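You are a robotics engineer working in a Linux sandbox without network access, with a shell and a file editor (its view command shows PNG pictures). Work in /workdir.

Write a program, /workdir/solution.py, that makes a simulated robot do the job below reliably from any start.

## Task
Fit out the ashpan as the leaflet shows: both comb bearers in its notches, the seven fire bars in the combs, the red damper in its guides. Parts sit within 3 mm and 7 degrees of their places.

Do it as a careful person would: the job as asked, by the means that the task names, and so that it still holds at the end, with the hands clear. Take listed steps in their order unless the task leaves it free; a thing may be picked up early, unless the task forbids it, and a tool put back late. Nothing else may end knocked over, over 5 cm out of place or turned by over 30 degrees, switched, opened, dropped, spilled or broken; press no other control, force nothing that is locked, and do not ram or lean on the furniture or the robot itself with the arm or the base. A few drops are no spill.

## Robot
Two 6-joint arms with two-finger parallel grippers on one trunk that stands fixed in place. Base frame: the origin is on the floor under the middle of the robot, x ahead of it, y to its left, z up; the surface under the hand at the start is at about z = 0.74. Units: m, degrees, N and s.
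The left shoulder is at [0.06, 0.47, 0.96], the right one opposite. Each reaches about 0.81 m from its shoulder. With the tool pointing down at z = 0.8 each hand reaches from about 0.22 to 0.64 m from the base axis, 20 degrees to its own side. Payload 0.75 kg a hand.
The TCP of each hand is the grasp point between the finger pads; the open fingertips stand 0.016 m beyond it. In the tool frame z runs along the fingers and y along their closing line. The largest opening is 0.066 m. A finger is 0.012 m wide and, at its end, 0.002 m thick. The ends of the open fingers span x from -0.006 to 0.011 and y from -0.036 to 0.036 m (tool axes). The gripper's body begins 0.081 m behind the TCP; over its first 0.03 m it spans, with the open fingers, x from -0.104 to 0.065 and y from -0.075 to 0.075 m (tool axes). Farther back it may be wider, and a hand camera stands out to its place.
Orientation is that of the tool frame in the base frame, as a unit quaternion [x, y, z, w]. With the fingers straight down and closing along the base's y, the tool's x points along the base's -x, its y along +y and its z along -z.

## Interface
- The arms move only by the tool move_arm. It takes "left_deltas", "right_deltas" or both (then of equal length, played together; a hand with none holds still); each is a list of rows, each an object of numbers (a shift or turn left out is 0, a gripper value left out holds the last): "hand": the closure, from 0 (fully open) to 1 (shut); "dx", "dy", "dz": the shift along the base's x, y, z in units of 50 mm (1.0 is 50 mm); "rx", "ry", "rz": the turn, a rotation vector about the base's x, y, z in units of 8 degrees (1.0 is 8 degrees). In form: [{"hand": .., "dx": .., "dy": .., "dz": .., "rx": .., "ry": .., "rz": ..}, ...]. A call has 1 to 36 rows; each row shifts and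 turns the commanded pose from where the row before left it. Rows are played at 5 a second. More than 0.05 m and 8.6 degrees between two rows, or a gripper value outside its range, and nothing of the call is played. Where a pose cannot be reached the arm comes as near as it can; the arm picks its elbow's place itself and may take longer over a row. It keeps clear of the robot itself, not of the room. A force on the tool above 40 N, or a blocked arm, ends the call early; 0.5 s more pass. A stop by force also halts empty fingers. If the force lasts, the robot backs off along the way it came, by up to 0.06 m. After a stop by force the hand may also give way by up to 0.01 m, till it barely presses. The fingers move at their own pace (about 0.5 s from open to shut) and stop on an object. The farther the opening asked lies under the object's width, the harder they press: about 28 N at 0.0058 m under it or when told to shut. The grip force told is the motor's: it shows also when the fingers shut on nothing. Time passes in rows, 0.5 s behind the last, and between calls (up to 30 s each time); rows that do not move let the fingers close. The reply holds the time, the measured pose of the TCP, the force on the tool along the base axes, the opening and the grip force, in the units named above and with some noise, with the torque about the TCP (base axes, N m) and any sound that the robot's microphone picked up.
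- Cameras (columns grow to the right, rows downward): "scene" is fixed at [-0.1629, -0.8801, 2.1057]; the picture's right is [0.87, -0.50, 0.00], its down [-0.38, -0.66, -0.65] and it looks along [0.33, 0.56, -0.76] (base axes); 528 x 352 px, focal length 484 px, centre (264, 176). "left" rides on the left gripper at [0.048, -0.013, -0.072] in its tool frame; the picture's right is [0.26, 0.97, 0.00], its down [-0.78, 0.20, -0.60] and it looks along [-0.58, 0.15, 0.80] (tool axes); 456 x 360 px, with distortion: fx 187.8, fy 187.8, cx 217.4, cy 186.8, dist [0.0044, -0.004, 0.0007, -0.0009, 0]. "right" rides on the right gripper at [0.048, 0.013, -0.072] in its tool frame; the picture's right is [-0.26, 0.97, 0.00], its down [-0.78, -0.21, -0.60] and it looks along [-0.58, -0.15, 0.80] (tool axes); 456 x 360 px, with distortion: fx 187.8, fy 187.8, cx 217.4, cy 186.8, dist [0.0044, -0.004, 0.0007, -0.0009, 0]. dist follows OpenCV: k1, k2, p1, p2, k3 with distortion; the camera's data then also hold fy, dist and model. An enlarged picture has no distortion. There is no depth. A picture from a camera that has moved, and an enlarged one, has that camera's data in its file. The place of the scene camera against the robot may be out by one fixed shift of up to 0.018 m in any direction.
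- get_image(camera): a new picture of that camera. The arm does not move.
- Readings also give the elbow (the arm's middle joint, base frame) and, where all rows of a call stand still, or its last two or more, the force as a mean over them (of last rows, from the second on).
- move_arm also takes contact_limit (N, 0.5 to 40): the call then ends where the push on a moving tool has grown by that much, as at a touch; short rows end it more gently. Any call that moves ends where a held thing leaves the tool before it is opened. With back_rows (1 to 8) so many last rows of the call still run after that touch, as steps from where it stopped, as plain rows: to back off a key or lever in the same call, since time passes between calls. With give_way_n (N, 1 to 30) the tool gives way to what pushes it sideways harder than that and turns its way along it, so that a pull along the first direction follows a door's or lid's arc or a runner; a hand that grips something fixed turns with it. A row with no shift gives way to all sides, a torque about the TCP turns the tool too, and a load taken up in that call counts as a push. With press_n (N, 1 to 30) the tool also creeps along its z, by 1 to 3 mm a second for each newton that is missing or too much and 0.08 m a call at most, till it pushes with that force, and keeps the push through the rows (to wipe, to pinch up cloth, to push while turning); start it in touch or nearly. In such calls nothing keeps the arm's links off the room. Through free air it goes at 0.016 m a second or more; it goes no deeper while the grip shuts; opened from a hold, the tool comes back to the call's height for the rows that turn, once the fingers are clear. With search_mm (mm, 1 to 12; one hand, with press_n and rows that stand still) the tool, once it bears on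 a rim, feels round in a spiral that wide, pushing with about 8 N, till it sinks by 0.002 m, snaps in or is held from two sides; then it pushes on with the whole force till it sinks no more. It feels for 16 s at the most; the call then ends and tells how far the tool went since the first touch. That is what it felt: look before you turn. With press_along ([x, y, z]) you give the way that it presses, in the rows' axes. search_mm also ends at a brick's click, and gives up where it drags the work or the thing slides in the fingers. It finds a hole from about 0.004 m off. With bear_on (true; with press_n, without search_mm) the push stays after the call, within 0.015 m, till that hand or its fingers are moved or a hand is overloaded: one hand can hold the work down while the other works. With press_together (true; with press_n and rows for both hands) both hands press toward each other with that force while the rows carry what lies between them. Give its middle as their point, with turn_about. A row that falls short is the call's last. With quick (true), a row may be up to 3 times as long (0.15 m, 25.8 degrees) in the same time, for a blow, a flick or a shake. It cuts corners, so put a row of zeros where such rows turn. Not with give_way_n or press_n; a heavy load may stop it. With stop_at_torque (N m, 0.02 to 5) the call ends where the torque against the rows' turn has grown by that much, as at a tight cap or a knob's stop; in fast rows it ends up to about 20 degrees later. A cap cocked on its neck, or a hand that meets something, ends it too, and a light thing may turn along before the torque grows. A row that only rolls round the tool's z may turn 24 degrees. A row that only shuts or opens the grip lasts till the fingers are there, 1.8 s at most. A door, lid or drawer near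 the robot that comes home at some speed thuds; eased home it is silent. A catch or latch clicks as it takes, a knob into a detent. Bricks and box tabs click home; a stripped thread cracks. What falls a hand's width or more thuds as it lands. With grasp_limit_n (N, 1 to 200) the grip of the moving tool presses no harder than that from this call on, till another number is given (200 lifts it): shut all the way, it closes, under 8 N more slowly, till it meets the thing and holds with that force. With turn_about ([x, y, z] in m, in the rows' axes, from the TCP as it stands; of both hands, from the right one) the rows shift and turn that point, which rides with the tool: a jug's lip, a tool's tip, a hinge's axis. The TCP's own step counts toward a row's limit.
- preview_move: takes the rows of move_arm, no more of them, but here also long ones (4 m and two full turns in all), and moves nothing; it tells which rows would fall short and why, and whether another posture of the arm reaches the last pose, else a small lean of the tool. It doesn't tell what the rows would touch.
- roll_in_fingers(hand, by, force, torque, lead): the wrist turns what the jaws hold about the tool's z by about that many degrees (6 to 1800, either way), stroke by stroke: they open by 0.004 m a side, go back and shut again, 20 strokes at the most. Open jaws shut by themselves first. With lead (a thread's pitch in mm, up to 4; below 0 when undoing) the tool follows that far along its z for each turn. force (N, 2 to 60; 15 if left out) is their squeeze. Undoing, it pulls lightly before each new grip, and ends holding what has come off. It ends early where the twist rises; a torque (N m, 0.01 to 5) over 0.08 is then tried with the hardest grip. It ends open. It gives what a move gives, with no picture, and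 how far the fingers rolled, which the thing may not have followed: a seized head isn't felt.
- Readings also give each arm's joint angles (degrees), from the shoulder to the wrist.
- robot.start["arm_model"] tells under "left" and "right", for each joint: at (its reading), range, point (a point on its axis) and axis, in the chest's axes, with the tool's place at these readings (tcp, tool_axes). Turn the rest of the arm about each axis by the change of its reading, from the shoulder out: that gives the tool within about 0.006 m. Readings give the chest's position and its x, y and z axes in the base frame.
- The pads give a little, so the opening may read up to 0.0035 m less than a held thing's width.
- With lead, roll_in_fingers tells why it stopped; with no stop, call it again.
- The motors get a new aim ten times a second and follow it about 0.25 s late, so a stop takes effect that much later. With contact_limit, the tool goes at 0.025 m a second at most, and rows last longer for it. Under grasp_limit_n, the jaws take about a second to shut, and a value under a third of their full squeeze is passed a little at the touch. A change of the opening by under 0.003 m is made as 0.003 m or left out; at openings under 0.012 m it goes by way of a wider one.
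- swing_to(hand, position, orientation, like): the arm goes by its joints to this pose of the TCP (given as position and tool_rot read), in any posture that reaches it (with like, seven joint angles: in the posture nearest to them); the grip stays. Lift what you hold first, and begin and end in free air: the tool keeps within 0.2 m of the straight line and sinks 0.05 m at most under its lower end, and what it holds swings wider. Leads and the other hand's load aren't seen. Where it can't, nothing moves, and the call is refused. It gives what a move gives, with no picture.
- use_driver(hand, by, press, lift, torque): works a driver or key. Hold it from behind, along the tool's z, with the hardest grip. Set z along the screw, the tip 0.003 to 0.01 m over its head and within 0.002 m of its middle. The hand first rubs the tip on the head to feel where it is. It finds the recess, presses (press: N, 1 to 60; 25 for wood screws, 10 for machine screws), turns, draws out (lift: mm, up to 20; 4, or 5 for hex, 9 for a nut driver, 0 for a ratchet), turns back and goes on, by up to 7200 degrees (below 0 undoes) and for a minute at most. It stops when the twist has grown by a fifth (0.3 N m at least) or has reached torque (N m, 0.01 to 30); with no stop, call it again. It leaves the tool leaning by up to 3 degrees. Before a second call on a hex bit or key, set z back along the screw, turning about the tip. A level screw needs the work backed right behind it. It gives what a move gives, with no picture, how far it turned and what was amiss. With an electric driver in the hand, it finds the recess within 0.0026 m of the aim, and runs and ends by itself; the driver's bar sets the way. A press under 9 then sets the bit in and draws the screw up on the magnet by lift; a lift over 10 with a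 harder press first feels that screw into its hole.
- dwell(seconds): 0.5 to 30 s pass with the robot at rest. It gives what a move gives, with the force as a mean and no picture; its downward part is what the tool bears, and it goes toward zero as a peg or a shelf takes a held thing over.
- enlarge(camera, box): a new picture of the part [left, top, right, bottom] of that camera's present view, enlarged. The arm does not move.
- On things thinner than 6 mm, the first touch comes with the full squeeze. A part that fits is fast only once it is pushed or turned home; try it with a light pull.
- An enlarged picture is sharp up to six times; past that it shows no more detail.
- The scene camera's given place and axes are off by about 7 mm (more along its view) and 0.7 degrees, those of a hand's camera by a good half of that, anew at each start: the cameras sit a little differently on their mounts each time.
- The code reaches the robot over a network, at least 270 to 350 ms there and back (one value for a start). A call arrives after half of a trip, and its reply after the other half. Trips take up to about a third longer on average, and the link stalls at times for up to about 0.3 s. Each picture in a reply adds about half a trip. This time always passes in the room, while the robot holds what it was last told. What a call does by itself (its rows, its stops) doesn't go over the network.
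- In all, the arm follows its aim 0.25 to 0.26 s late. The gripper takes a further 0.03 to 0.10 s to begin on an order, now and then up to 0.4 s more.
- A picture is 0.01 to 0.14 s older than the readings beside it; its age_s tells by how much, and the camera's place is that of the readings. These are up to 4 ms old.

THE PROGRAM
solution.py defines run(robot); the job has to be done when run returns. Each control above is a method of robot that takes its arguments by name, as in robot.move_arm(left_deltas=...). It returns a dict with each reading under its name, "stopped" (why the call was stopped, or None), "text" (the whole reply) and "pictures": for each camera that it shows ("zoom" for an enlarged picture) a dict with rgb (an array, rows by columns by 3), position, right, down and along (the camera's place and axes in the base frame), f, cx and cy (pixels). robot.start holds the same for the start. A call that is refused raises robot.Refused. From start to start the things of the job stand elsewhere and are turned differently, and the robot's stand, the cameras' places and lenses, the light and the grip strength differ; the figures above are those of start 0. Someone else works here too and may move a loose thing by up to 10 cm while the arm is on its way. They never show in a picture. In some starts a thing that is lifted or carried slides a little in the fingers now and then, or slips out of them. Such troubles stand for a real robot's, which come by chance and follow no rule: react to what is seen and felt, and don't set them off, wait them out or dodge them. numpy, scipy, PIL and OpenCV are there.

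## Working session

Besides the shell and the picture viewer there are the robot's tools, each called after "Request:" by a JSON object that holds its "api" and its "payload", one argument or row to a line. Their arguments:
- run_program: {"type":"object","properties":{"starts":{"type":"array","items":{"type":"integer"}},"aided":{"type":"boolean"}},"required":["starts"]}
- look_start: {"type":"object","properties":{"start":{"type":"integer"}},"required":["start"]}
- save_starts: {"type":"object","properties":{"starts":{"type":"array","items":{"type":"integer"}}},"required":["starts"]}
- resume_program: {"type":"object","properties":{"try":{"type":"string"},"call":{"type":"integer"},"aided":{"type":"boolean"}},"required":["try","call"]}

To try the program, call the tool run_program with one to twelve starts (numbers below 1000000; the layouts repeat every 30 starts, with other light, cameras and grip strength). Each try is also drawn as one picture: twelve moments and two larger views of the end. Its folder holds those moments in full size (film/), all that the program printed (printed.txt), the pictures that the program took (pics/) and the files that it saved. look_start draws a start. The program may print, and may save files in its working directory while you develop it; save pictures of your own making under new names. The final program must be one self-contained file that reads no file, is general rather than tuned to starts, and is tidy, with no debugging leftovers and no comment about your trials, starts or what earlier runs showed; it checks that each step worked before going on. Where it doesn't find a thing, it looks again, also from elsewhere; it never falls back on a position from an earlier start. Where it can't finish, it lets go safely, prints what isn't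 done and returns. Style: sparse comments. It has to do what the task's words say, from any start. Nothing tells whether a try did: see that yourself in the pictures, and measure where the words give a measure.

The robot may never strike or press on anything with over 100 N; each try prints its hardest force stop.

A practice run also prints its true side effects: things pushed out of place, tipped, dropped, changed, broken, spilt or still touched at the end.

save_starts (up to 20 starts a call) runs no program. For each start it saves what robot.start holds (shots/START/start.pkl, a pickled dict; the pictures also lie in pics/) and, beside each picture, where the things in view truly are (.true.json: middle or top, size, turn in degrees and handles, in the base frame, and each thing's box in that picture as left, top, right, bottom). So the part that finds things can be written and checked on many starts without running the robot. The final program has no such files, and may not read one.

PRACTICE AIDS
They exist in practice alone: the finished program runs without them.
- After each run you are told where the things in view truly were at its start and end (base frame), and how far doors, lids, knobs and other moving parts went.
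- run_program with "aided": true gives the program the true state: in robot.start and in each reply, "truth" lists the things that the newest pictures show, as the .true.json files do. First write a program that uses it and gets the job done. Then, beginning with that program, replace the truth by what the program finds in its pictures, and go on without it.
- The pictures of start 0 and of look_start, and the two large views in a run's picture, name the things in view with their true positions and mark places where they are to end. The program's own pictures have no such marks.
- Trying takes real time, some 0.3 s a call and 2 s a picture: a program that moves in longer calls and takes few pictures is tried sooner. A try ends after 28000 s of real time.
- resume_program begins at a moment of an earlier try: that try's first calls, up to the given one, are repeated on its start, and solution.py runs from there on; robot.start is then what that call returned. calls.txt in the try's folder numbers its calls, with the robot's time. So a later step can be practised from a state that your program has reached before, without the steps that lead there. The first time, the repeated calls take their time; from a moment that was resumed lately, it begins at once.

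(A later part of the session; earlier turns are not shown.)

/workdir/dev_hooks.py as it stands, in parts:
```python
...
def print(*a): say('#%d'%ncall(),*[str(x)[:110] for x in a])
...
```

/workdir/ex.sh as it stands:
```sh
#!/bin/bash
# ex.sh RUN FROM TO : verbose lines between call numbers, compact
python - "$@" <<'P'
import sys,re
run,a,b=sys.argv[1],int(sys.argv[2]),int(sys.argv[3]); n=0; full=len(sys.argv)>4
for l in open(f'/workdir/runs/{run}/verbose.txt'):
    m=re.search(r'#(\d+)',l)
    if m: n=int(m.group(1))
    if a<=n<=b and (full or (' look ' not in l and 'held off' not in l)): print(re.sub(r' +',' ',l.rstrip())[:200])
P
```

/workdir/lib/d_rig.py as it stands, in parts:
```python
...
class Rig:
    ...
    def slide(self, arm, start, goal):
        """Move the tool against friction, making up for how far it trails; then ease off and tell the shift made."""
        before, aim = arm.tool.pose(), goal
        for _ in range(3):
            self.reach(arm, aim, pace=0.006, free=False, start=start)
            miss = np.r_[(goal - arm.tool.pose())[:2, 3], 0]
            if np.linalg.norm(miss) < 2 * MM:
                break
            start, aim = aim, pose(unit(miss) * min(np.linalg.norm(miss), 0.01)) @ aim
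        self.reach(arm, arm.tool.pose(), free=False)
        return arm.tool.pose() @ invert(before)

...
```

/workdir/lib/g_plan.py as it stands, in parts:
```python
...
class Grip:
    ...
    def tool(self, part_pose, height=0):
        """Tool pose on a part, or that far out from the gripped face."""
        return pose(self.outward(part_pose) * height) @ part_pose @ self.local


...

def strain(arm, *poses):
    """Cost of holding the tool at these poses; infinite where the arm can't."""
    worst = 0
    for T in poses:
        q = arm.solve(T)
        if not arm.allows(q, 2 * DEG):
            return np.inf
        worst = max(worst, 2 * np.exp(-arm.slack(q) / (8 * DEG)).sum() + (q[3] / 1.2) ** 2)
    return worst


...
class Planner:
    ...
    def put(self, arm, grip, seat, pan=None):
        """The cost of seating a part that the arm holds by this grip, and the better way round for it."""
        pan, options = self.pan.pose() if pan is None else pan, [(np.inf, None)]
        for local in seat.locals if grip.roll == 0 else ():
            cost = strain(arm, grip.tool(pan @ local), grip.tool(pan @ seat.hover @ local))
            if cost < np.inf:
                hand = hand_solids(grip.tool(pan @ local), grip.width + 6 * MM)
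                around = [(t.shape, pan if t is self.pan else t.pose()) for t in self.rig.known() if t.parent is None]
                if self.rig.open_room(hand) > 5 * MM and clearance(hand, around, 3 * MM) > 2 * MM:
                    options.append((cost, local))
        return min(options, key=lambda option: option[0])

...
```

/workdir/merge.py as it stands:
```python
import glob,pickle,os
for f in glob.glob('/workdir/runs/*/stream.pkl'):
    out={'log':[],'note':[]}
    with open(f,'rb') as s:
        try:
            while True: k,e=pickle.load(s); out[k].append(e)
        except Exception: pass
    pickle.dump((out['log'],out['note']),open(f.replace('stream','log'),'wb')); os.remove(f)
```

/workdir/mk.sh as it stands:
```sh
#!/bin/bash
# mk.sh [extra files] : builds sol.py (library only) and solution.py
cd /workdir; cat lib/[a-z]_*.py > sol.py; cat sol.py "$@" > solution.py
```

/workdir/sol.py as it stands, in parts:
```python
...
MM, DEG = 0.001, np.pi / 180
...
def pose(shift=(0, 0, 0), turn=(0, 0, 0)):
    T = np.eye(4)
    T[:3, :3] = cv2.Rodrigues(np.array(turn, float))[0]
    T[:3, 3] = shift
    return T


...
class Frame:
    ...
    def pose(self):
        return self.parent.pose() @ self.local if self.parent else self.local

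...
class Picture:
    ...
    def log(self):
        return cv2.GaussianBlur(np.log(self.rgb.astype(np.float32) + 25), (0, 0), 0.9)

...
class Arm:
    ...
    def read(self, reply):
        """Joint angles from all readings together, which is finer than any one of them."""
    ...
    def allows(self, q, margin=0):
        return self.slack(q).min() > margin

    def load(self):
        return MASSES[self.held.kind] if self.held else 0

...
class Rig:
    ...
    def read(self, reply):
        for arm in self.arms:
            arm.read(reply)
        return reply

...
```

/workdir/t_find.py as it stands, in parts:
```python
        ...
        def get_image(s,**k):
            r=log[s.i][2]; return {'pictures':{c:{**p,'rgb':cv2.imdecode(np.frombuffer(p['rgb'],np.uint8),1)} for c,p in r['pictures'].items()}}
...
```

Request:
{"api": "run_program", "payload": {
  "starts": [490848,700008,700023,812358,812373,812348]
}}

```text
start 490848: the program ran to its end; ended at 980 s after 528 calls; force stops 0; side effects: none; picture: runs/029_start490848/film.png
truly, at the start (base frame, m): ashpan middle [0.576, -0.008, 0.765], turned 5.0 degrees; comb bearer middle [0.445, -0.207, 0.775], turned 0.0 degrees; comb bearer middle [0.445, -0.24, 0.775], turned 0.0 degrees; fire bar middle [0.377, 0.294, 0.744], turned 179.0 degrees; fire bar middle [0.445, 0.23, 0.764], turned 0.0 degrees; fire bar middle [0.445, 0.197, 0.764], turned 0.0 degrees; fire bar middle [0.445, 0.164, 0.764], turned 0.0 degrees; fire bar middle [0.445, 0.131, 0.764], turned 0.0 degrees; fire bar middle [0.445, -0.141, 0.764], turned 0.0 degrees; fire bar middle [0.445, -0.174, 0.764], turned 0.0 degrees; damper slide middle [0.445, -0.273, 0.782], turned 0.0 degrees
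truly, at the end (base frame, m): ashpan middle [0.536, 0.002, 0.765], turned 27.0 degrees; comb bearer middle [0.562, -0.053, 0.782], turned -153.0 degrees; comb bearer middle [0.503, 0.062, 0.782], turned 27.0 degrees; fire bar middle [0.589, 0.033, 0.788], turned -63.0 degrees; fire bar middle [0.496, -0.015, 0.788], turned -63.0 degrees; fire bar middle [0.551, 0.014, 0.788], turned -63.0 degrees; fire bar middle [0.533, 0.005, 0.788], turned -63.0 degrees; fire bar middle [0.514, -0.006, 0.788], turned -63.0 degrees; fire bar middle [0.477, -0.025, 0.788], turned 117.0 degrees; fire bar middle [0.569, 0.024, 0.788], turned 117.0 degrees; damper slide middle [0.576, -0.078, 0.778], turned -153.0 degrees; scrap tray middle [0.625, 0.57, 0.754], turned -90.0 degrees
PULL #77 left r0 o-48 l28 [-43.  12.  24.]
#247 Looking again: a part has slipped from the fingers
DRAG #398 bar5 left [376. 294. 744.] [-82.   0.  -1.] at [-20.  -4. -13.] by [-24.  -1.   0.]
#409 Looking again: a bar had to be slid clear
#528 All parts are in their places.

start 700008: the program ran to its end; ended at 870 s after 489 calls; force stops 0; side effects: none; picture: runs/029_start700008/film.png
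truly, at the start (base frame, m): ashpan middle [0.576, -0.008, 0.765], turned 5.0 degrees; comb bearer middle [0.445, -0.207, 0.775], turned 0.0 degrees; comb bearer middle [0.445, -0.24, 0.775], turned 0.0 degrees; fire bar middle [0.377, 0.294, 0.744], turned 179.0 degrees; fire bar middle [0.445, 0.23, 0.764], turned 0.0 degrees; fire bar middle [0.445, 0.197, 0.764], turned 0.0 degrees; fire bar middle [0.445, 0.164, 0.764], turned 0.0 degrees; fire bar middle [0.445, 0.131, 0.764], turned 0.0 degrees; fire bar middle [0.445, -0.141, 0.764], turned 0.0 degrees; fire bar middle [0.445, -0.174, 0.764], turned 0.0 degrees; damper slide middle [0.445, -0.273, 0.782], turned 0.0 degrees
truly, at the end (base frame, m): ashpan middle [0.535, 0.003, 0.765], turned 28.0 degrees; comb bearer middle [0.563, -0.052, 0.782], turned -152.0 degrees; comb bearer middle [0.503, 0.063, 0.782], turned 28.0 degrees; fire bar middle [0.589, 0.035, 0.788], turned -62.0 degrees; fire bar middle [0.551, 0.016, 0.788], turned -62.0 degrees; fire bar middle [0.514, -0.004, 0.788], turned -62.0 degrees; fire bar middle [0.532, 0.006, 0.788], turned -62.0 degrees; fire bar middle [0.496, -0.015, 0.788], turned -62.0 degrees; fire bar middle [0.477, -0.024, 0.788], turned 118.0 degrees; fire bar middle [0.57, 0.025, 0.788], turned 118.0 degrees; damper slide middle [0.578, -0.076, 0.778], turned -152.0 degrees; scrap tray middle [0.625, 0.57, 0.754], turned -90.0 degrees
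PULL #77 left r0 o-48 l28 [-43.  12.  24.]
DRAG #352 bar5 left [376. 294. 745.] [-83.   0.  -1.] at [-20.  -4. -13.] by [-24.   2.   0.]
#364 Looking again: a bar had to be slid clear
#489 All parts are in their places.

start 700023: the program ran to its end; ended at 881 s after 473 calls; force stops 0; side effects: none; picture: runs/029_start700023/film.png
truly, at the start (base frame, m): ashpan middle [0.474, 0.045, 0.765], turned -172.0 degrees; comb bearer middle [0.445, -0.157, 0.775], turned 0.0 degrees; comb bearer middle [0.445, -0.19, 0.775], turned 0.0 degrees; fire bar middle [0.501, 0.434, 0.754], turned -43.0 degrees; fire bar middle [0.445, 0.28, 0.764], turned 0.0 degrees; fire bar middle [0.445, 0.247, 0.764], turned 0.0 degrees; fire bar middle [0.445, 0.214, 0.764], turned 0.0 degrees; fire bar middle [0.445, 0.181, 0.764], turned 0.0 degrees; fire bar middle [0.445, -0.091, 0.764], turned 0.0 degrees; fire bar middle [0.445, -0.124, 0.764], turned 0.0 degrees; damper slide middle [0.445, -0.223, 0.782], turned 0.0 degrees; firegrate leaflet middle [0.768, 0.152, 0.873], turned -98.0 degrees
truly, at the end (base frame, m): ashpan middle [0.474, 0.045, 0.765], turned -173.0 degrees; comb bearer middle [0.467, 0.106, 0.782], turned -173.0 degrees; comb bearer middle [0.484, -0.023, 0.782], turned -173.0 degrees; fire bar middle [0.518, 0.046, 0.788], turned 97.0 degrees; fire bar middle [0.539, 0.048, 0.788], turned 98.0 degrees; fire bar middle [0.497, 0.044, 0.788], turned 98.0 degrees; fire bar middle [0.456, 0.037, 0.788], turned 97.0 degrees; fire bar middle [0.477, 0.04, 0.788], turned -83.0 degrees; fire bar middle [0.435, 0.035, 0.788], turned 97.0 degrees; fire bar middle [0.413, 0.033, 0.788], turned 97.0 degrees; damper slide middle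 [0.463, 0.134, 0.778], turned -172.0 degrees; scrap tray middle [0.625, 0.62, 0.754], turned -90.0 degrees
#146 Looking again: a part has slipped from the fingers
#473 All parts are in their places.

start 812358: the program ran to its end; ended at 1044 s after 585 calls; force stops 0; side effects: none; picture: runs/029_start812358/film.png
truly, at the start (base frame, m): ashpan middle [0.576, -0.008, 0.765], turned 5.0 degrees; comb bearer middle [0.445, -0.207, 0.775], turned 0.0 degrees; comb bearer middle [0.445, -0.24, 0.775], turned 0.0 degrees; fire bar middle [0.377, 0.294, 0.744], turned 179.0 degrees; fire bar middle [0.445, 0.23, 0.764], turned 0.0 degrees; fire bar middle [0.445, 0.197, 0.764], turned 0.0 degrees; fire bar middle [0.445, 0.164, 0.764], turned 0.0 degrees; fire bar middle [0.445, 0.131, 0.764], turned 0.0 degrees; fire bar middle [0.445, -0.141, 0.764], turned 0.0 degrees; fire bar middle [0.445, -0.174, 0.764], turned 0.0 degrees; damper slide middle [0.445, -0.273, 0.782], turned 0.0 degrees
truly, at the end (base frame, m): ashpan middle [0.535, 0.007, 0.765], turned 23.0 degrees; comb bearer middle [0.507, 0.069, 0.782], turned 23.0 degrees; comb bearer middle [0.559, -0.05, 0.782], turned 23.0 degrees; fire bar middle [0.591, 0.034, 0.788], turned -67.0 degrees; fire bar middle [0.514, 0.0, 0.788], turned -67.0 degrees; fire bar middle [0.495, -0.007, 0.788], turned -67.0 degrees; fire bar middle [0.532, 0.01, 0.788], turned -67.0 degrees; fire bar middle [0.552, 0.017, 0.788], turned -67.0 degrees; fire bar middle [0.475, -0.016, 0.788], turned 113.0 degrees; fire bar middle [0.571, 0.026, 0.788], turned 113.0 degrees; damper slide middle [0.571, -0.076, 0.778], turned -157.0 degrees; scrap tray middle [0.625, 0.57, 0.754],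 turned -90.0 degrees
PULL #77 left r0 o-48 l28 [-43.  12.  18.]
#358 Looking again: no hand can seat fire bar 6
DRAG #439 bar5 left [375. 294. 746.] [ 83.  -0. 179.] at [ 20.   4. -14.] by [-24.   2.   0.]
#450 Looking again: a bar had to be slid clear
#468 Looking again: a part has slipped from the fingers
#585 All parts are in their places.

start 812373: the program ran to its end; ended at 913 s after 505 calls; force stops 0; side effects: none; picture: runs/029_start812373/film.png
truly, at the start (base frame, m): ashpan middle [0.474, 0.045, 0.765], turned -172.0 degrees; comb bearer middle [0.445, -0.157, 0.775], turned 0.0 degrees; comb bearer middle [0.445, -0.19, 0.775], turned 0.0 degrees; fire bar middle [0.501, 0.434, 0.754], turned -43.0 degrees; fire bar middle [0.445, 0.28, 0.764], turned 0.0 degrees; fire bar middle [0.445, 0.247, 0.764], turned 0.0 degrees; fire bar middle [0.445, 0.214, 0.764], turned 0.0 degrees; fire bar middle [0.445, 0.181, 0.764], turned 0.0 degrees; fire bar middle [0.445, -0.091, 0.764], turned 0.0 degrees; fire bar middle [0.445, -0.124, 0.764], turned 0.0 degrees; damper slide middle [0.445, -0.223, 0.782], turned 0.0 degrees
truly, at the end (base frame, m): ashpan middle [0.474, 0.045, 0.765], turned -172.0 degrees; comb bearer middle [0.467, 0.107, 0.782], turned -173.0 degrees; comb bearer middle [0.484, -0.023, 0.782], turned 8.0 degrees; fire bar middle [0.538, 0.05, 0.788], turned 98.0 degrees; fire bar middle [0.518, 0.046, 0.788], turned 98.0 degrees; fire bar middle [0.497, 0.044, 0.788], turned 98.0 degrees; fire bar middle [0.455, 0.041, 0.788], turned 98.0 degrees; fire bar middle [0.476, 0.041, 0.788], turned 98.0 degrees; fire bar middle [0.435, 0.037, 0.788], turned 98.0 degrees; fire bar middle [0.413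, 0.034, 0.788], turned 98.0 degrees; damper slide middle [0.463, 0.134, 0.778], turned -172.0 degrees; scrap tray middle [0.625, 0.62, 0.754], turned -90.0 degrees
#151 Looking again: something is in the way of the bearer
#278 Looking again: a part has slipped from the fingers
#415 Looking again: a part has slipped from the fingers
#505 All parts are in their places.

start 812348: the program ran to its end; ended at 1224 s after 657 calls; force stops 0; side effects: none; picture: runs/029_start812348/film.png
truly, at the start (base frame, m): ashpan middle [0.556, 0.036, 0.765], turned 68.0 degrees; comb bearer middle [0.516, -0.25, 0.752], turned -5.0 degrees; comb bearer middle [0.445, -0.19, 0.775], turned 0.0 degrees; fire bar middle [0.445, 0.313, 0.764], turned 0.0 degrees; fire bar middle [0.639, 0.359, 0.754], turned 20.0 degrees; fire bar middle [0.445, 0.247, 0.764], turned 0.0 degrees; fire bar middle [0.445, 0.214, 0.764], turned 0.0 degrees; fire bar middle [0.445, 0.181, 0.764], turned 0.0 degrees; fire bar middle [0.326, 0.031, 0.754], turned -87.0 degrees; fire bar middle [0.445, -0.124, 0.764], turned 0.0 degrees; damper slide middle [0.445, -0.223, 0.782], turned 0.0 degrees
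truly, at the end (base frame, m): ashpan middle [0.523, 0.036, 0.765], turned 58.0 degrees; comb bearer middle [0.464, 0.072, 0.782], turned 58.0 degrees; comb bearer middle [0.575, 0.003, 0.782], turned 58.0 degrees; fire bar middle [0.496, 0.002, 0.788], turned 148.0 degrees; fire bar middle [0.486, -0.017, 0.788], turned -32.0 degrees; fire bar middle [0.507, 0.019, 0.788], turned 148.0 degrees; fire bar middle [0.518, 0.037, 0.788], turned 148.0 degrees; fire bar middle [0.543, 0.073, 0.788], turned -32.0 degrees; fire bar middle [0.554, 0.09, 0.788], turned -32.0 degrees; fire bar middle [0.529, 0.055, 0.788], turned -32.0 degrees; damper slide middle [0.598, -0.012, 0.778], turned 58.0 degrees; scrap tray middle [0.625, 0.62, 0.754], turned -90.0 degrees
PULL #77 left r0 o36 l15 [-43.   0.  -6.]
PULL #108 left r0 o-12 l-15 [ 4.54 -7.67 -8.5 ]
#151 Looking again: a part has slipped from the fingers
#435 Looking again: a part has slipped from the fingers
#489 Looking again: the bar has shifted too far in the fingers
#527 Looking again: the bar has shifted too far in the fingers
#657 All parts are in their places.
```

```bash
cd /workdir; python3 merge.py 2>&1 | tail -2; cat devlog.py; ./ex.sh 029_start812358 290 360 | grep -E "TAKE|PASS|SET|LAY|PUT|held|swing|!!" | cut -c1-160
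```

```text
import pickle, time, traceback, os
np.set_printoptions(precision=2, suppress=True, linewidth=200)
STREAM = open('stream.pkl', 'wb')
class Notes:
    def append(s, n): pickle.dump(('note', n), STREAM); STREAM.flush()
NOTES = Notes()
class Spy:
    def __init__(s, robot):
        s.r, s.start, s.Refused, s.log = robot, robot.start, robot.Refused, []
        s.keep(('start', {}, robot.start))
    def keep(s, e):
        pickle.dump(('log', e), STREAM); STREAM.flush()
        s.log.append((e[0], None, {k: v for k, v in e[2].items() if k not in ('pictures', 'text')} if isinstance(e[2], dict) else e[2]))
    def __getattr__(s, name):
        def call(**k):
            try: out = getattr(s.r, name)(**k)
            except s.r.Refused as e:
                s.keep((name, k, ('refused', str(e)))); print('REFUSED', name, e); raise
            keep = dict(out)
            if out.get('pictures'):
                keep['pictures'] = {c: {**p, 'rgb': cv2.imencode('.png', p['rgb'], [cv2.IMWRITE_PNG_COMPRESSION, 1])[1].tobytes()} for c, p in out['pictures'].items()}
            s.keep((name, k, keep)); return out
        return call
_run = run
def run(robot):
    try: _run(Spy(robot))
    except Exception: traceback.print_exc()
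TAKE #293 bar7 right r0 o0 l15 gap 24 [ 443. -174. 764.] [-0. -0. -0.]
 held [ 0.71 -0.06 0.74 0.69 -1.29 -0.02] doubt [1.2 0.16 0.74 1.67 0.71 0.14]
PASS_ON #303 right
SET_DOWN #303 right
 held [ 1.97 0.02 0.56 1.05 -2.09 -0.08] doubt [0.28 0.12 0.3 0.35 0.17 0.11]
TAKE #312 bar7 left r0 o0 l28 gap 24 [350. -2. 755.] [-0. 0. 90.]
 held [ 1.44 -0.04 -0.94 -0.36 1.21 0.06] doubt [1.11 0.17 0.74 1.69 0.72 0.14]
PASS_ON #322 left
SET_DOWN #322 left
 held [ 2.3 0.02 0.84 -0.29 1.06 0.17] doubt [1.14 0.14 0.72 1.52 0.7 0.13]
TAKE #328 bar7 left r0 o0 l28 gap 24 [351. 361. 754.] [-0. -0. -0.]
 held [ 2.17 0.03 0.07 -0.25 1.83 0.01] doubt [1.12 0.17 0.74 1.81 0.71 0.14]
PASS_ON #337 left
SET_DOWN #337 left
 held [ 3.3 0.03 0.02 -0.24 2.15 0.09] doubt [1.18 0.14 0.74 1.71 0.71 0.13]
TAKE #343 bar7 left r0 o0 l28 gap 24 [350. 360. 754.] [ 0. 0. -0.]
 held [ 1.12 0. -0.38 0.2 2.08 0.06] doubt [1.12 0.17 0.74 1.83 0.72 0.14]
PASS_ON #352 left
SET_DOWN #352 left
 held [ 2.01 0.01 -0.46 0.59 2.65 0.1 ] doubt [1.17 0.13 0.74 1.74 0.73 0.13]
!! #358 Looking again: no hand can seat fire bar 6
```

```bash
cd /workdir; ./ex.sh 029_start812373 128 153 | cut -c1-160; echo; ./ex.sh 029_start812348 470 560 | grep -E "TAKE|PASS|SET|LAY|PUT|held|swing|seat|!!" | cut -c1-160
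```

```text
 SEATED comb bearer 1 [ 0.34 0.42 0.67 2.09 -0.07 0.34] doubt [0.15 0.15 0.17 0.28 0.13 0.11]
TAKE #128 bea4 right r0 o-21 l28 gap 20 [ 443. -190. 775.] [ -1. -0. 180.]
 #130 gap r 30.0 -> 29.8 0.0 t 249.8
 #133 gap r 20.0 -> 19.8 0.0 t 255.8
 #134 reach r z 64.4 miss [-0.89 -1.76 -2.09] F [0.8 0.8 0.3] gap 19.8
 #135 reach r z 64.4 miss [-0.04 0.68 -0.06] F [-0.6 0. -1.7] gap 19.8
 #136 reach r z 44.4 miss [-0.95 -1.64 -1.73] F [-0.5 0.7 2. ] gap 19.8
 #137 reach r z 44.4 miss [ 0.5 -0.26 0.57] F [-0.6 -0.5 -2.1] gap 19.8
 #138 gap r 0.0 -> 7.8 30.9 t 263.5
 #139 reach r z 105.9 miss [-1.4 -1.53 -1.81] F [-0.8 -0.2 -4.9] gap 7.8
 held [ 0.14 0.05 -1.04 -0.1 -0.18 0.06] doubt [0.19 0.17 0.38 0.31 0.35 0.14]
PUT #140 comb bearer 2 right
 watch (array([ 0.2 , 0.76, -0.62]), np.float64(0.25))
 held [ 0.27 0.02 -0.83 -0.21 -0.21 -0.01] doubt [0.15 0.13 0.2 0.23 0.14 0.1 ]
 to seat [ 2.03 -1.53 50.4 -0.06 0.05 -0.1 ]
 #145 reach r z 65.6 miss [-0.79 -1.29 -0.93] F [-1. -0.5 -1.3] gap 7.8
 held [ 0.27 0.05 -0.74 -0.24 -0.32 -0.05] doubt [0.14 0.12 0.2 0.22 0.15 0.1 ]
 to seat [ 1.08 1.28 11.82 0.13 -0.34 -0.22]
 #148 reach r z 65.5 miss [ 0.31 -0.04 -0.75] F [-0.6 -0.6 -2.8] gap 7.8
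 held [ 0.33 0.08 -0.48 -0.33 -0.34 -0.06] doubt [0.14 0.12 0.19 0.22 0.15 0.1 ]
 to seat [-0.22 -0.11 12.93 -0.2 -0.01 -0.05]
 #151 reach r z 53.3 miss [1.02 2.61 9.69] F [-4. -5.4 7.2] gap 7.8
!! #151 Looking again: something is in the way of the bearer
BACK_OFF #151 left
BACK_OFF #151 right
 #152 reach r z 123.0 miss [ 0.6 -0.51 -3.49] F [-0.5 -0.5 -4.5] gap 7.8

 held [ 2.6 -0.23 -0.41 1.74 1.49 0.12] doubt [0.35 0.13 0.62 0.23 0.67 0.11]
TAKE #471 bar8 right r0 o-28 l40 gap 24 [408. 13. 926.] [-90. -1. 149.]
 held [-0.53 -0.51 -0.52 1.16 -2.31 0.34] doubt [0.57 0.21 0.93 1.86 0.92 0.19]
PASS_ON #484 right
SET_DOWN #484 right
 swing found [np.float64(0.96), np.float64(0.97)]
 held [ -1.53 -0.08 2.96 -4.65 -18.91 -0.72] doubt [0.16 0.14 0.25 0.35 0.16 0.11]
!! #489 Looking again: the bar has shifted too far in the fingers
PASS_ON #510 right
 swing found [np.float64(0.87)]
 held [ -4.59 -0.04 2.36 -3.59 -42.97 -1.43] doubt [0.27 0.15 0.45 1.09 0.29 0.12]
TAKE #512 bar8 left r0 o15 l-28 gap 24 [404. -3. 908.] [ -2. 24. 118.]
 held [ 1.45 0.96 -1.42 -1.4 9.15 -3.05] doubt [4.29 0.8 1.44 4.19 2.13 1.37]
PUT #522 fire bar 7 left
 swing found [np.float64(0.96), np.float64(0.74)]
 held [ 1.76 0.04 0.17 -0.8 17.77 -0.07] doubt [0.31 0.17 0.17 0.28 0.14 0.16]
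 to seat [ 2.1 -2.32 48.3 0.07 -8.45 3.15]
!! #527 Looking again: the bar has shifted too far in the fingers
PASS_ON #548 left
SET_DOWN #548 left
 held [ 2.32 0.13 -0.02 -2.49 18.1 0.66] doubt [0.17 0.11 0.23 0.18 0.18 0.13]
TAKE #555 bar8 left r0 o0 l-15 gap 24 [350. 401. 755.] [ 0. 0. 60.]
```

```bash
cd /workdir; python3 - <<'P'
s=open('lib/g_plan.py').read()
s=s.replace('''def strain(arm, *poses):
    """Cost of holding the tool at these poses; infinite where the arm can't."""''','''def strain(arm, *poses, margin=2 * DEG):
    """Cost of holding the tool at these poses; infinite where the arm can't."""''')
s=s.replace("if not arm.allows(q, 2 * DEG):\n            return np.inf","if not arm.allows(q, margin):\n            return np.inf")
s=s.replace('''            cost = strain(arm, grip.tool(pan @ local), grip.tool(pan @ seat.hover @ local))
''','''            cost = strain(arm, grip.tool(pan @ local), grip.tool(pan @ seat.hover @ local), margin=margin)
''')
s=s.replace('''        pan, options = self.pan.pose() if pan is None else pan, [(np.inf, None)]
''','''        pan, options = self.pan.pose() if pan is None else pan, [(np.inf, None)]
        margin = (-2 if grip is arm.grip else 2) * DEG
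''')
open('lib/g_plan.py','w').write(s)
P
grep -n "arm.grip\b" lib/*.py | head -20
python3 - <<'P'
import pickle
d=pickle.load(open('/workdir/runs/028_start490848/log.pkl','rb'))[0][0][2]
pts={s:d['arm_model'][s]['point'][1] for s in('left','right')}
print(pts,d['chest position'])
open('/workdir/dev_resume.py','w').write('''
_run2 = run
def run(robot):
    class Resumed:
        Refused = robot.Refused
        def __getattr__(s, n): return getattr(robot, n)
    r = Resumed(); start = dict(robot.dwell(seconds=0.5))
    start['pictures'] = {c: robot.get_image(camera=c)['pictures'][c] for c in ('left', 'right')}
    start['arm_model'] = {s: {'point': [None, p]} for s, p in %r.items()}
    start['chest position'] = %r
    r.start = start
    _run2(r)
'''%({k:list(map(float,v)) for k,v in pts.items()},list(map(float,d['chest position']))))
P
./mk.sh dev_hooks.py devlog.py dev_resume.py; sed -n 90,97p runs/028_start490848/calls.txt | cut -c1-120
```

```text
lib/g_plan.py:118:        margin = (-2 if grip is arm.grip else 2) * DEG
lib/j_job.py:81:        arm.held, arm.grip = part, straight
lib/j_job.py:87:        if not giver and np.linalg.norm(step_between(arm.grip.local, straight.local)[3:]) > 30 * DEG:
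lib/j_job.py:97:        self.rig.reach(arm, pose(arm.grip.outward(part.pose()) * HOVER) @ arm.tool.pose(), pace=0.02)
lib/j_job.py:105:        part.loosen(spread((1.2, 0.1, 1.5), (0.5, 2, 0.2)), adjoint(arm.grip.pinch))
lib/j_job.py:110:        arm.grip = arm.grip.moved(invert(part.local))
lib/j_job.py:115:        part, pinch, options = arm.held, arm.grip.pinch, []
lib/j_job.py:189:        T = self.planner.depot(arm, arm.grip, arm.held) if T is None else T
lib/j_job.py:199:        rig, grip = self.rig, arm.grip.tilted(0)
lib/j_job.py:320:                local = self.planner.put(arm, arm.grip, seat)[1]
{'left': [0.06, 0.47, 0.0], 'right': [0.06, -0.47, 0.0]} [-0.0001, 0.0002, 0.9598]
90 178.6 s move_arm
91 178.9 s get_image
92 179.5 s enlarge
93 183.1 s move_arm
94 183.4 s get_image
95 184.1 s enlarge
96 197.6 s move_arm
97 203.5 s move_arm
```

Request:
{"api": "resume_program", "payload": {
  "try": "028_start490848",
  "call": 93
}}

```text
start 490848: the program ran to its end; ended at 1202 s after 547 calls; force stops 0; side effects: none; picture: runs/030_start490848/film.png
truly, at the start (base frame, m): ashpan middle [0.576, -0.008, 0.765], turned 5.0 degrees; comb bearer middle [0.445, -0.207, 0.775], turned 0.0 degrees; comb bearer middle [0.445, -0.24, 0.775], turned 0.0 degrees; fire bar middle [0.377, 0.294, 0.744], turned 179.0 degrees; fire bar middle [0.445, 0.23, 0.764], turned 0.0 degrees; fire bar middle [0.445, 0.197, 0.764], turned 0.0 degrees; fire bar middle [0.445, 0.164, 0.764], turned 0.0 degrees; fire bar middle [0.445, 0.131, 0.764], turned 0.0 degrees; fire bar middle [0.445, -0.141, 0.764], turned 0.0 degrees; fire bar middle [0.445, -0.174, 0.764], turned 0.0 degrees; damper slide middle [0.445, -0.273, 0.782], turned 0.0 degrees
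truly, at the end (base frame, m): ashpan middle [0.523, -0.02, 0.765], turned -22.0 degrees; comb bearer middle [0.548, 0.043, 0.782], turned 158.0 degrees; comb bearer middle [0.499, -0.077, 0.782], turned 158.0 degrees; fire bar middle [0.582, -0.04, 0.788], turned 68.0 degrees; fire bar middle [0.465, 0.008, 0.788], turned -112.0 degrees; fire bar middle [0.503, -0.008, 0.788], turned -112.0 degrees; fire bar middle [0.562, -0.032, 0.788], turned -112.0 degrees; fire bar middle [0.524, -0.016, 0.788], turned -112.0 degrees; fire bar middle [0.542, -0.025, 0.788], turned 68.0 degrees; fire bar middle [0.484, 0.0, 0.788], turned 68.0 degrees; damper slide middle [0.488, -0.103, 0.778], turned 158.0 degrees; scrap tray middle [0.625, 0.57, 0.754], turned -90.0 degrees
PULL #73 right r0 o-12 l40 [ 0. 40.  0.]
PULL #98 right r0 o-48 l40 [-130.63   10.56  -21.15]
DRAG #426 bar5 left [376. 293. 746.] [-83.  -0.  -1.] at [-20.  -4. -14.] by [-24.   0.   0.]
#441 Looking again: a bar had to be slid clear
#544 All parts are in their places.
```

View /workdir/runs/030_start490848/film.png

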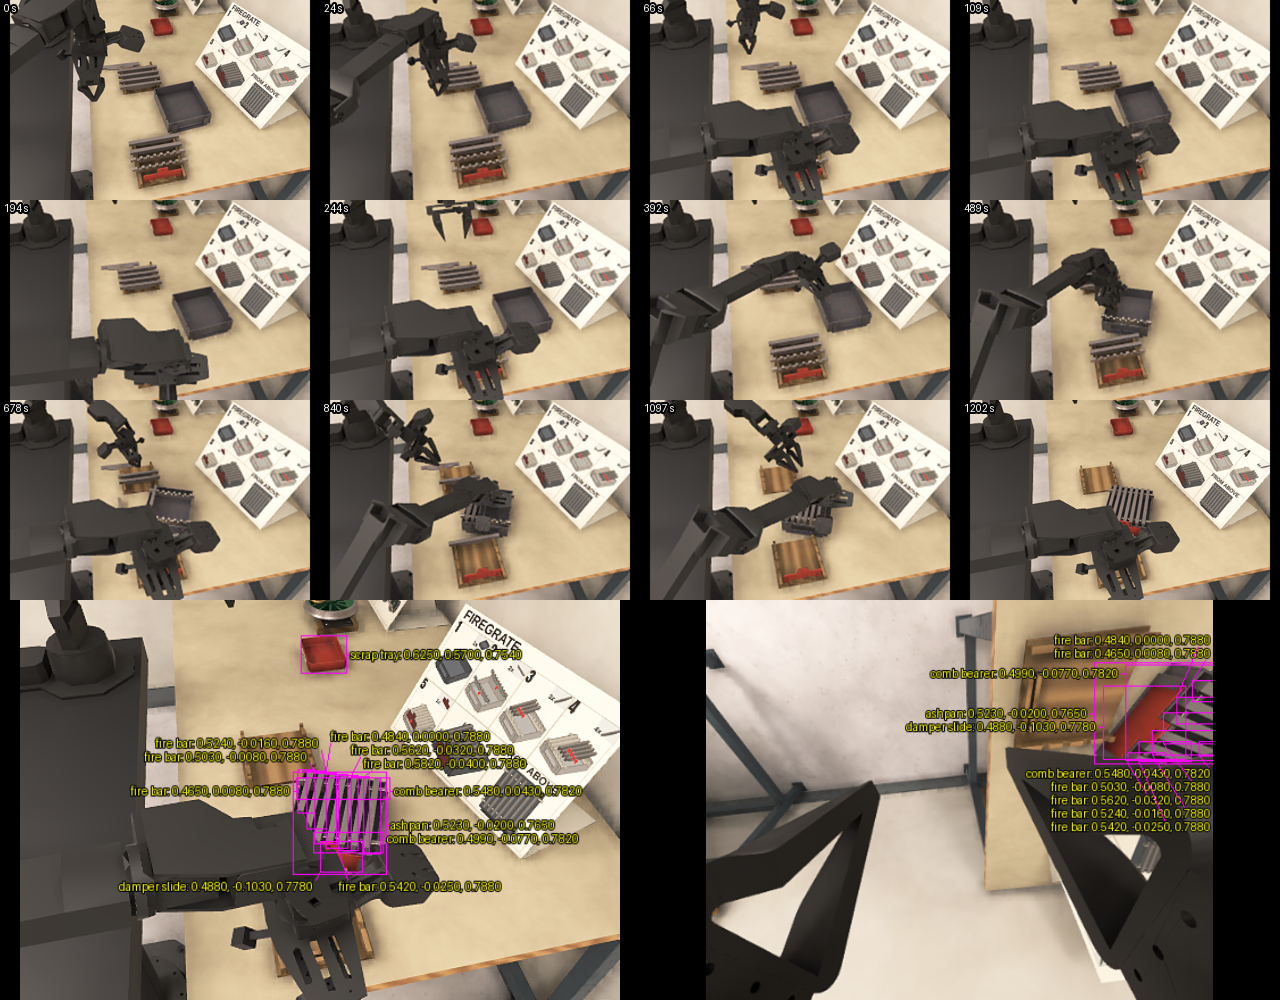

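```bash
cd /workdir; python3 merge.py 2>&1 | tail -2; ./ex.sh 030_start490848 70 125 | grep -v adopt | cut -c1-160
```

```text
 ways [23719. 17239.]
 review bea3:0.65 bea4:0.65 bar5:0.84 bar6:0.81 bar7:0.86 bar8:0.88 bar9:0.86 bar10:0.77 bar11:0.84 dam12:0.64 rac1:0.54 rac2:0.49
 searched; missing [] cpu 59 mem 454
 stock pan0 [638. -52. 765.] [0. 0. 5.]
!! PULL #73 right r0 o-12 l40 [ 0. 40. 0.]
 #74 gap r 30.0 -> 30.0 0.0 t 325.4
 #77 gap r 14.8 -> 14.9 0.1 t 333.5
 #78 reach r z 71.0 miss [-0.35 0.08 1.07] F [1.5 0.6 1.8] gap 14.9
 #79 reach r z 51.0 miss [0.9 1.25 0.28] F [-1.3 -0.9 1.6] gap 14.9
 #80 gap r 0.0 -> 2.7 27.1 t 338.4
 #81 reach r z 51.1 miss [ 9.87 -18.59 -0.12] F [-7.3 -9.3 3.7] gap 2.9
 #82 reach r z 51.1 miss [ 13.13 -21.8 0.16] F [-4.8 -8.4 2. ] gap 2.9
 #83 reach r z 51.1 miss [ 16.1 -26.66 0.08] F [ -3.9 -10.1 2.9] gap 2.9
 #84 reach r z 51.1 miss [-0.22 0.04 0.06] F [ 1.4 1.2 -1.9] gap 2.9
 #85 gap r 14.8 -> 14.9 0.1 t 348.6
 #86 reach r z 111.7 miss [-0.84 -0.67 -3.8 ] F [ 0.5 0.2 -1.7] gap 14.9
 pulled; off goal [ 10.34 -10.53 0.05 -0.06 -0.04 -2.99]
BACK_OFF #86 left
BACK_OFF #86 right
 #92 gap r 66.0 -> 65.7 0.1 t 368.2
 review pan0:0.77 bea3:nan bea4:nan bar5:nan bar6:nan bar7:nan bar8:nan bar9:nan bar10:nan bar11:nan dam12:nan
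 searched; missing [] cpu 77 mem 454
 stock pan0 [648. -23. 765.] [0. 0. 2.]
!! PULL #98 right r0 o-48 l40 [-130.63 10.56 -21.15]
 #99 gap r 30.0 -> 29.8 0.0 t 391.9
 #102 gap r 14.8 -> 14.7 0.0 t 398.4
 #103 reach r z 71.3 miss [-1.17 0.41 -0.25] F [0.3 0.3 1.1] gap 14.7
 #104 reach r z 51.3 miss [-1.17 -0.05 -1.69] F [-2.5 -0.8 0.8] gap 14.7
 #105 reach r z 51.3 miss [-1.5 -0.35 -2.94] F [ 1.4 0.2 -1.7] gap 14.7
 #106 reach r z 51.3 miss [0.69 1.42 3.19] F [-1.3 0. -1.1] gap 14.7
 #107 gap r 0.0 -> 2.9 27.1 t 406.2
 #108 reach r z 54.9 miss [ 16.3 -10.56 0.4 ] F [6.6 2.4 0.2] gap 2.9
 #109 reach r z 54.9 miss [ 18.84 -13.71 0.63] F [7. 0.8 0.5] gap 2.9
 #110 reach r z 54.9 miss [ 19.93 -14.73 0.68] F [ 4.2 -2.2 0. ] gap 2.9
 #111 reach r z 55.6 miss [-0.11 -0.35 0.11] F [0.6 0.6 0.1] gap 2.9
 #112 gap r 14.8 -> 14.9 0.1 t 419.9
 #113 reach r z 114.6 miss [ 0.67 -0.04 -1.19] F [-0.5 0.5 -3.1] gap 14.9
 pulled; off goal [ 4.49 -8.32 -0.1 -0.07 -0.05 -3.12]
BACK_OFF #113 left
BACK_OFF #113 right
 #119 gap r 66.0 -> 65.9 0.1 t 437.4
 review pan0:0.82 bea3:nan bea4:nan bar5:nan bar6:nan bar7:nan bar8:nan bar9:nan bar10:nan bar11:nan dam12:nan
 searched; missing [] cpu 93 mem 454
 stock
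TAKE #125 bea3 right r0 o-32 l15 gap 20 [ 444. -240. 774.] [ -0. 0. -180.]
```

```bash
cd /workdir; python3 - <<'P'
s=open('lib/d_rig.py').read()
s=s.replace('''        before, aim = arm.tool.pose(), goal
        for _ in range(3):''','''        before, aim = arm.tool.pose(), goal
        for _ in range(5):''')
open('lib/d_rig.py','w').write(s)
s=open('lib/g_plan.py').read()
s=s.replace('''        margin = (-2 if grip is arm.grip else 2) * DEG
''','''        margin = (-2 if grip is arm.grip else 2) * DEG  # a planned grip needs room for how it really turns out
''')
open('lib/g_plan.py','w').write(s)
P
./mk.sh; python3 -m pyflakes solution.py 2>&1 | head; python3 -m pycodestyle --max-line-length=130 solution.py 2>&1 | head -3; awk 'length>128{print FILENAME": "FNR": "length}' lib/*.py; wc solution.py
python3 - <<'P'
import ast,collections,re
src=open('/workdir/solution.py').read(); t=ast.parse(src)
names=collections.Counter(re.findall(r'[A-Za-z_]\w*',src))
for n in ast.walk(t):
    if isinstance(n,(ast.FunctionDef,ast.ClassDef)) and names[n.name]<2: print('unused def',n.name)
    if isinstance(n,ast.Name) and isinstance(n.ctx,ast.Store) and names[n.id]<2: print('unused var',n.id,n.lineno)
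    if isinstance(n,ast.Attribute) and isinstance(n.ctx,ast.Store) and names[n.attr]<2: print('unused attr',n.attr,n.lineno)
    if isinstance(n,ast.alias) and names[(n.asname or n.name).split('.')[0]]<2: print('unused import',n.name)
    if isinstance(n,ast.FunctionDef):
        used={m.id for m in ast.walk(n) if isinstance(m,ast.Name) and isinstance(m.ctx,ast.Load)}
        for m in ast.walk(n):
            if isinstance(m,ast.Name) and isinstance(m.ctx,ast.Store) and m.id not in used and m.id!='_': print('local unused',n.name,m.id,m.lineno)
        for a in n.args.args:
            if a.arg not in used and a.arg!='self': print('arg unused',n.name,a.arg)
P
```

```text
python3.13: No module named pyflakes
python3.13: No module named pycodestyle
lib/b_belief.py: 222: 130
lib/b_belief.py: 251: 130
lib/e_route.py: 50: 137
lib/f_find.py: 209: 129
lib/f_find.py: 214: 133
lib/g_plan.py: 48: 135
lib/g_plan.py: 69: 131
lib/g_plan.py: 174: 136
lib/g_plan.py: 264: 132
lib/g_plan.py: 309: 137
lib/h_scout.py: 64: 138
lib/h_scout.py: 170: 130
lib/j_job.py: 171: 140
  1979  12923 103545 solution.py
```

```bash
cd /workdir; awk 'length>124{print FILENAME":"FNR": "$0}' lib/*.py | cut -c5-; awk 'length>120' lib/*.py | wc -l
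```

```text
b_belief.py:222:         peak = (mid >= after) & (mid > before) & (mid > 2.5 * along[:, 1:-1]) & (mid > 2.5) & self.unclaimed(u, normal, reach - 1)
b_belief.py:251:         weight = np.where(self.convex, 1, 0.2) * np.where(crowded, 0.5, 1) * np.where(self.unclaimed(u, normal, 0)[:, 0], 1, 0.01)
c_arm.py:112:         told = pose(reply[self.side + '_position'] - self.bias, Rotation.from_quat(reply[self.side + '_tool_rot']).as_rotvec())
d_rig.py:88:             picture = Picture(self.robot.enlarge(camera=arm.side, box=[left, top, left + 228, top + 180])['pictures']['zoom'])
e_route.py:50:         lifts = [np.array([0, -back, fold, 0, back - fold, 0]) for back, fold in ((0, 0), (5, 1), (11, 4), (20, 13), (35, 30), (55, 50))]
f_find.py:209:         sigma = np.r_[spread((3, 3, 3 * (askew or not fixture)), np.array([1.5 if fixture else 8, 1.5, 1.5]) * askew), 1.5 * DEG]
f_find.py:214:             tries = poses(old[:, :3, 3] + steps[:, :3], Rotation.from_euler('z', steps[:, 6:]).as_matrix() @ old[:, :3, :3] @ wobble)
g_plan.py:29:         self.local = self.pinch @ pose(np.array([-np.tan(lean * DEG), 0, -1]) * sunk * MM) @ facing(0, lean * DEG) @ pose(-TIP)
g_plan.py:48: GRIPS = {kind: [Grip(kind, face, offset, lean, yaw) for face in faces for offset in sorted({*face.offsets, *np.negative(face.offsets)})
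g_plan.py:69:             T[2, 2] > np.cos(10 * DEG) and (np.linalg.norm((apply(T, ends) - ends) / (3.5 * MM, 3 * MM, height), axis=1) < 1).all()
g_plan.py:102:     NEAR = [s for s in itertools.product((-15, -30, -37, -43), range(-24, 25, 12), range(-24, 25, 6)) if np.hypot(*s[:2]) < 45]
g_plan.py:135:         cost = np.array([[min([15] + [pick[key] + put[key] for key in pick if key in put]) for pick in picks] for put in puts])
g_plan.py:174:         for x, y, yaw in itertools.product((0.26, 0.285, 0.31, 0.35, 0.42, 0.49), np.arange(-0.2, 0.4, 0.04), np.arange(12) * 30 * DEG):
g_plan.py:180:             if cost < np.inf and self.gets_down(arm, grip, part, T, 12, 6) and self.gets_down(taker, second, part, T, 12, 6):
g_plan.py:203:                 one, two = (arm.solids(arm.solve(grip.tool(T)), grip.width) for arm, grip in ((giver, first), (taker, second)))
g_plan.py:249:             costs[arm, grip] += abs(np.cross(lever, way)[2] - 0.065 ** 2 * step[5] / length) / (8 * MM) + 5 * (lever @ way < 0)
g_plan.py:264:                         if np.linalg.norm((via - now)[:3, 3]) > 8 * MM and min(self.leeway(now, via), self.leeway(via, T)) > 2 * MM:
g_plan.py:309:             cost = (np.linalg.norm(np.cross(arm_of_force, unit(shift))) - 0.3 * arm_of_force @ unit(shift)) / 0.01 + (offset / 0.04) ** 2
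g_plan.py:311:                 U = pose(above - (0, 0, drop - 4.9 * MM * np.sin(abs(lean) * DEG))) @ facing(yaw * DEG, lean * DEG) @ pose(-TIP)
h_scout.py:26:         rig.things = [Thing(rig.belief, kind) for kind in ['pan'] + 2 * ['rack'] + 2 * ['bearer'] + 7 * ['bar'] + ['damper']]
h_scout.py:64:             (np.array([x, y * max(arm.sign, -0.8), TABLE + 0.03]), distance, yaw + twist, lean) for x, y, distance, yaw, lean in SURVEY])]
h_scout.py:160:             offers = [(merit * (0.8 if askew else 1), kind, askew, T) for kind, askew, found in options if self.missing(kind)
h_scout.py:170:             thing.reset(None, T, spread((2, 2, 0.3), (0.1, 0.1, 1)) if kind in FIXTURES else spread(2, (5 if askew else 2, 1, 1)))
j_job.py:171:                 if (np.abs(miss[:3] @ part.pose()[:3, :3]) < np.array([1.8, 1.2, 2.5]) * MM).all() and (np.abs(miss[3:]) < 2.5 * DEG).all():
47
```

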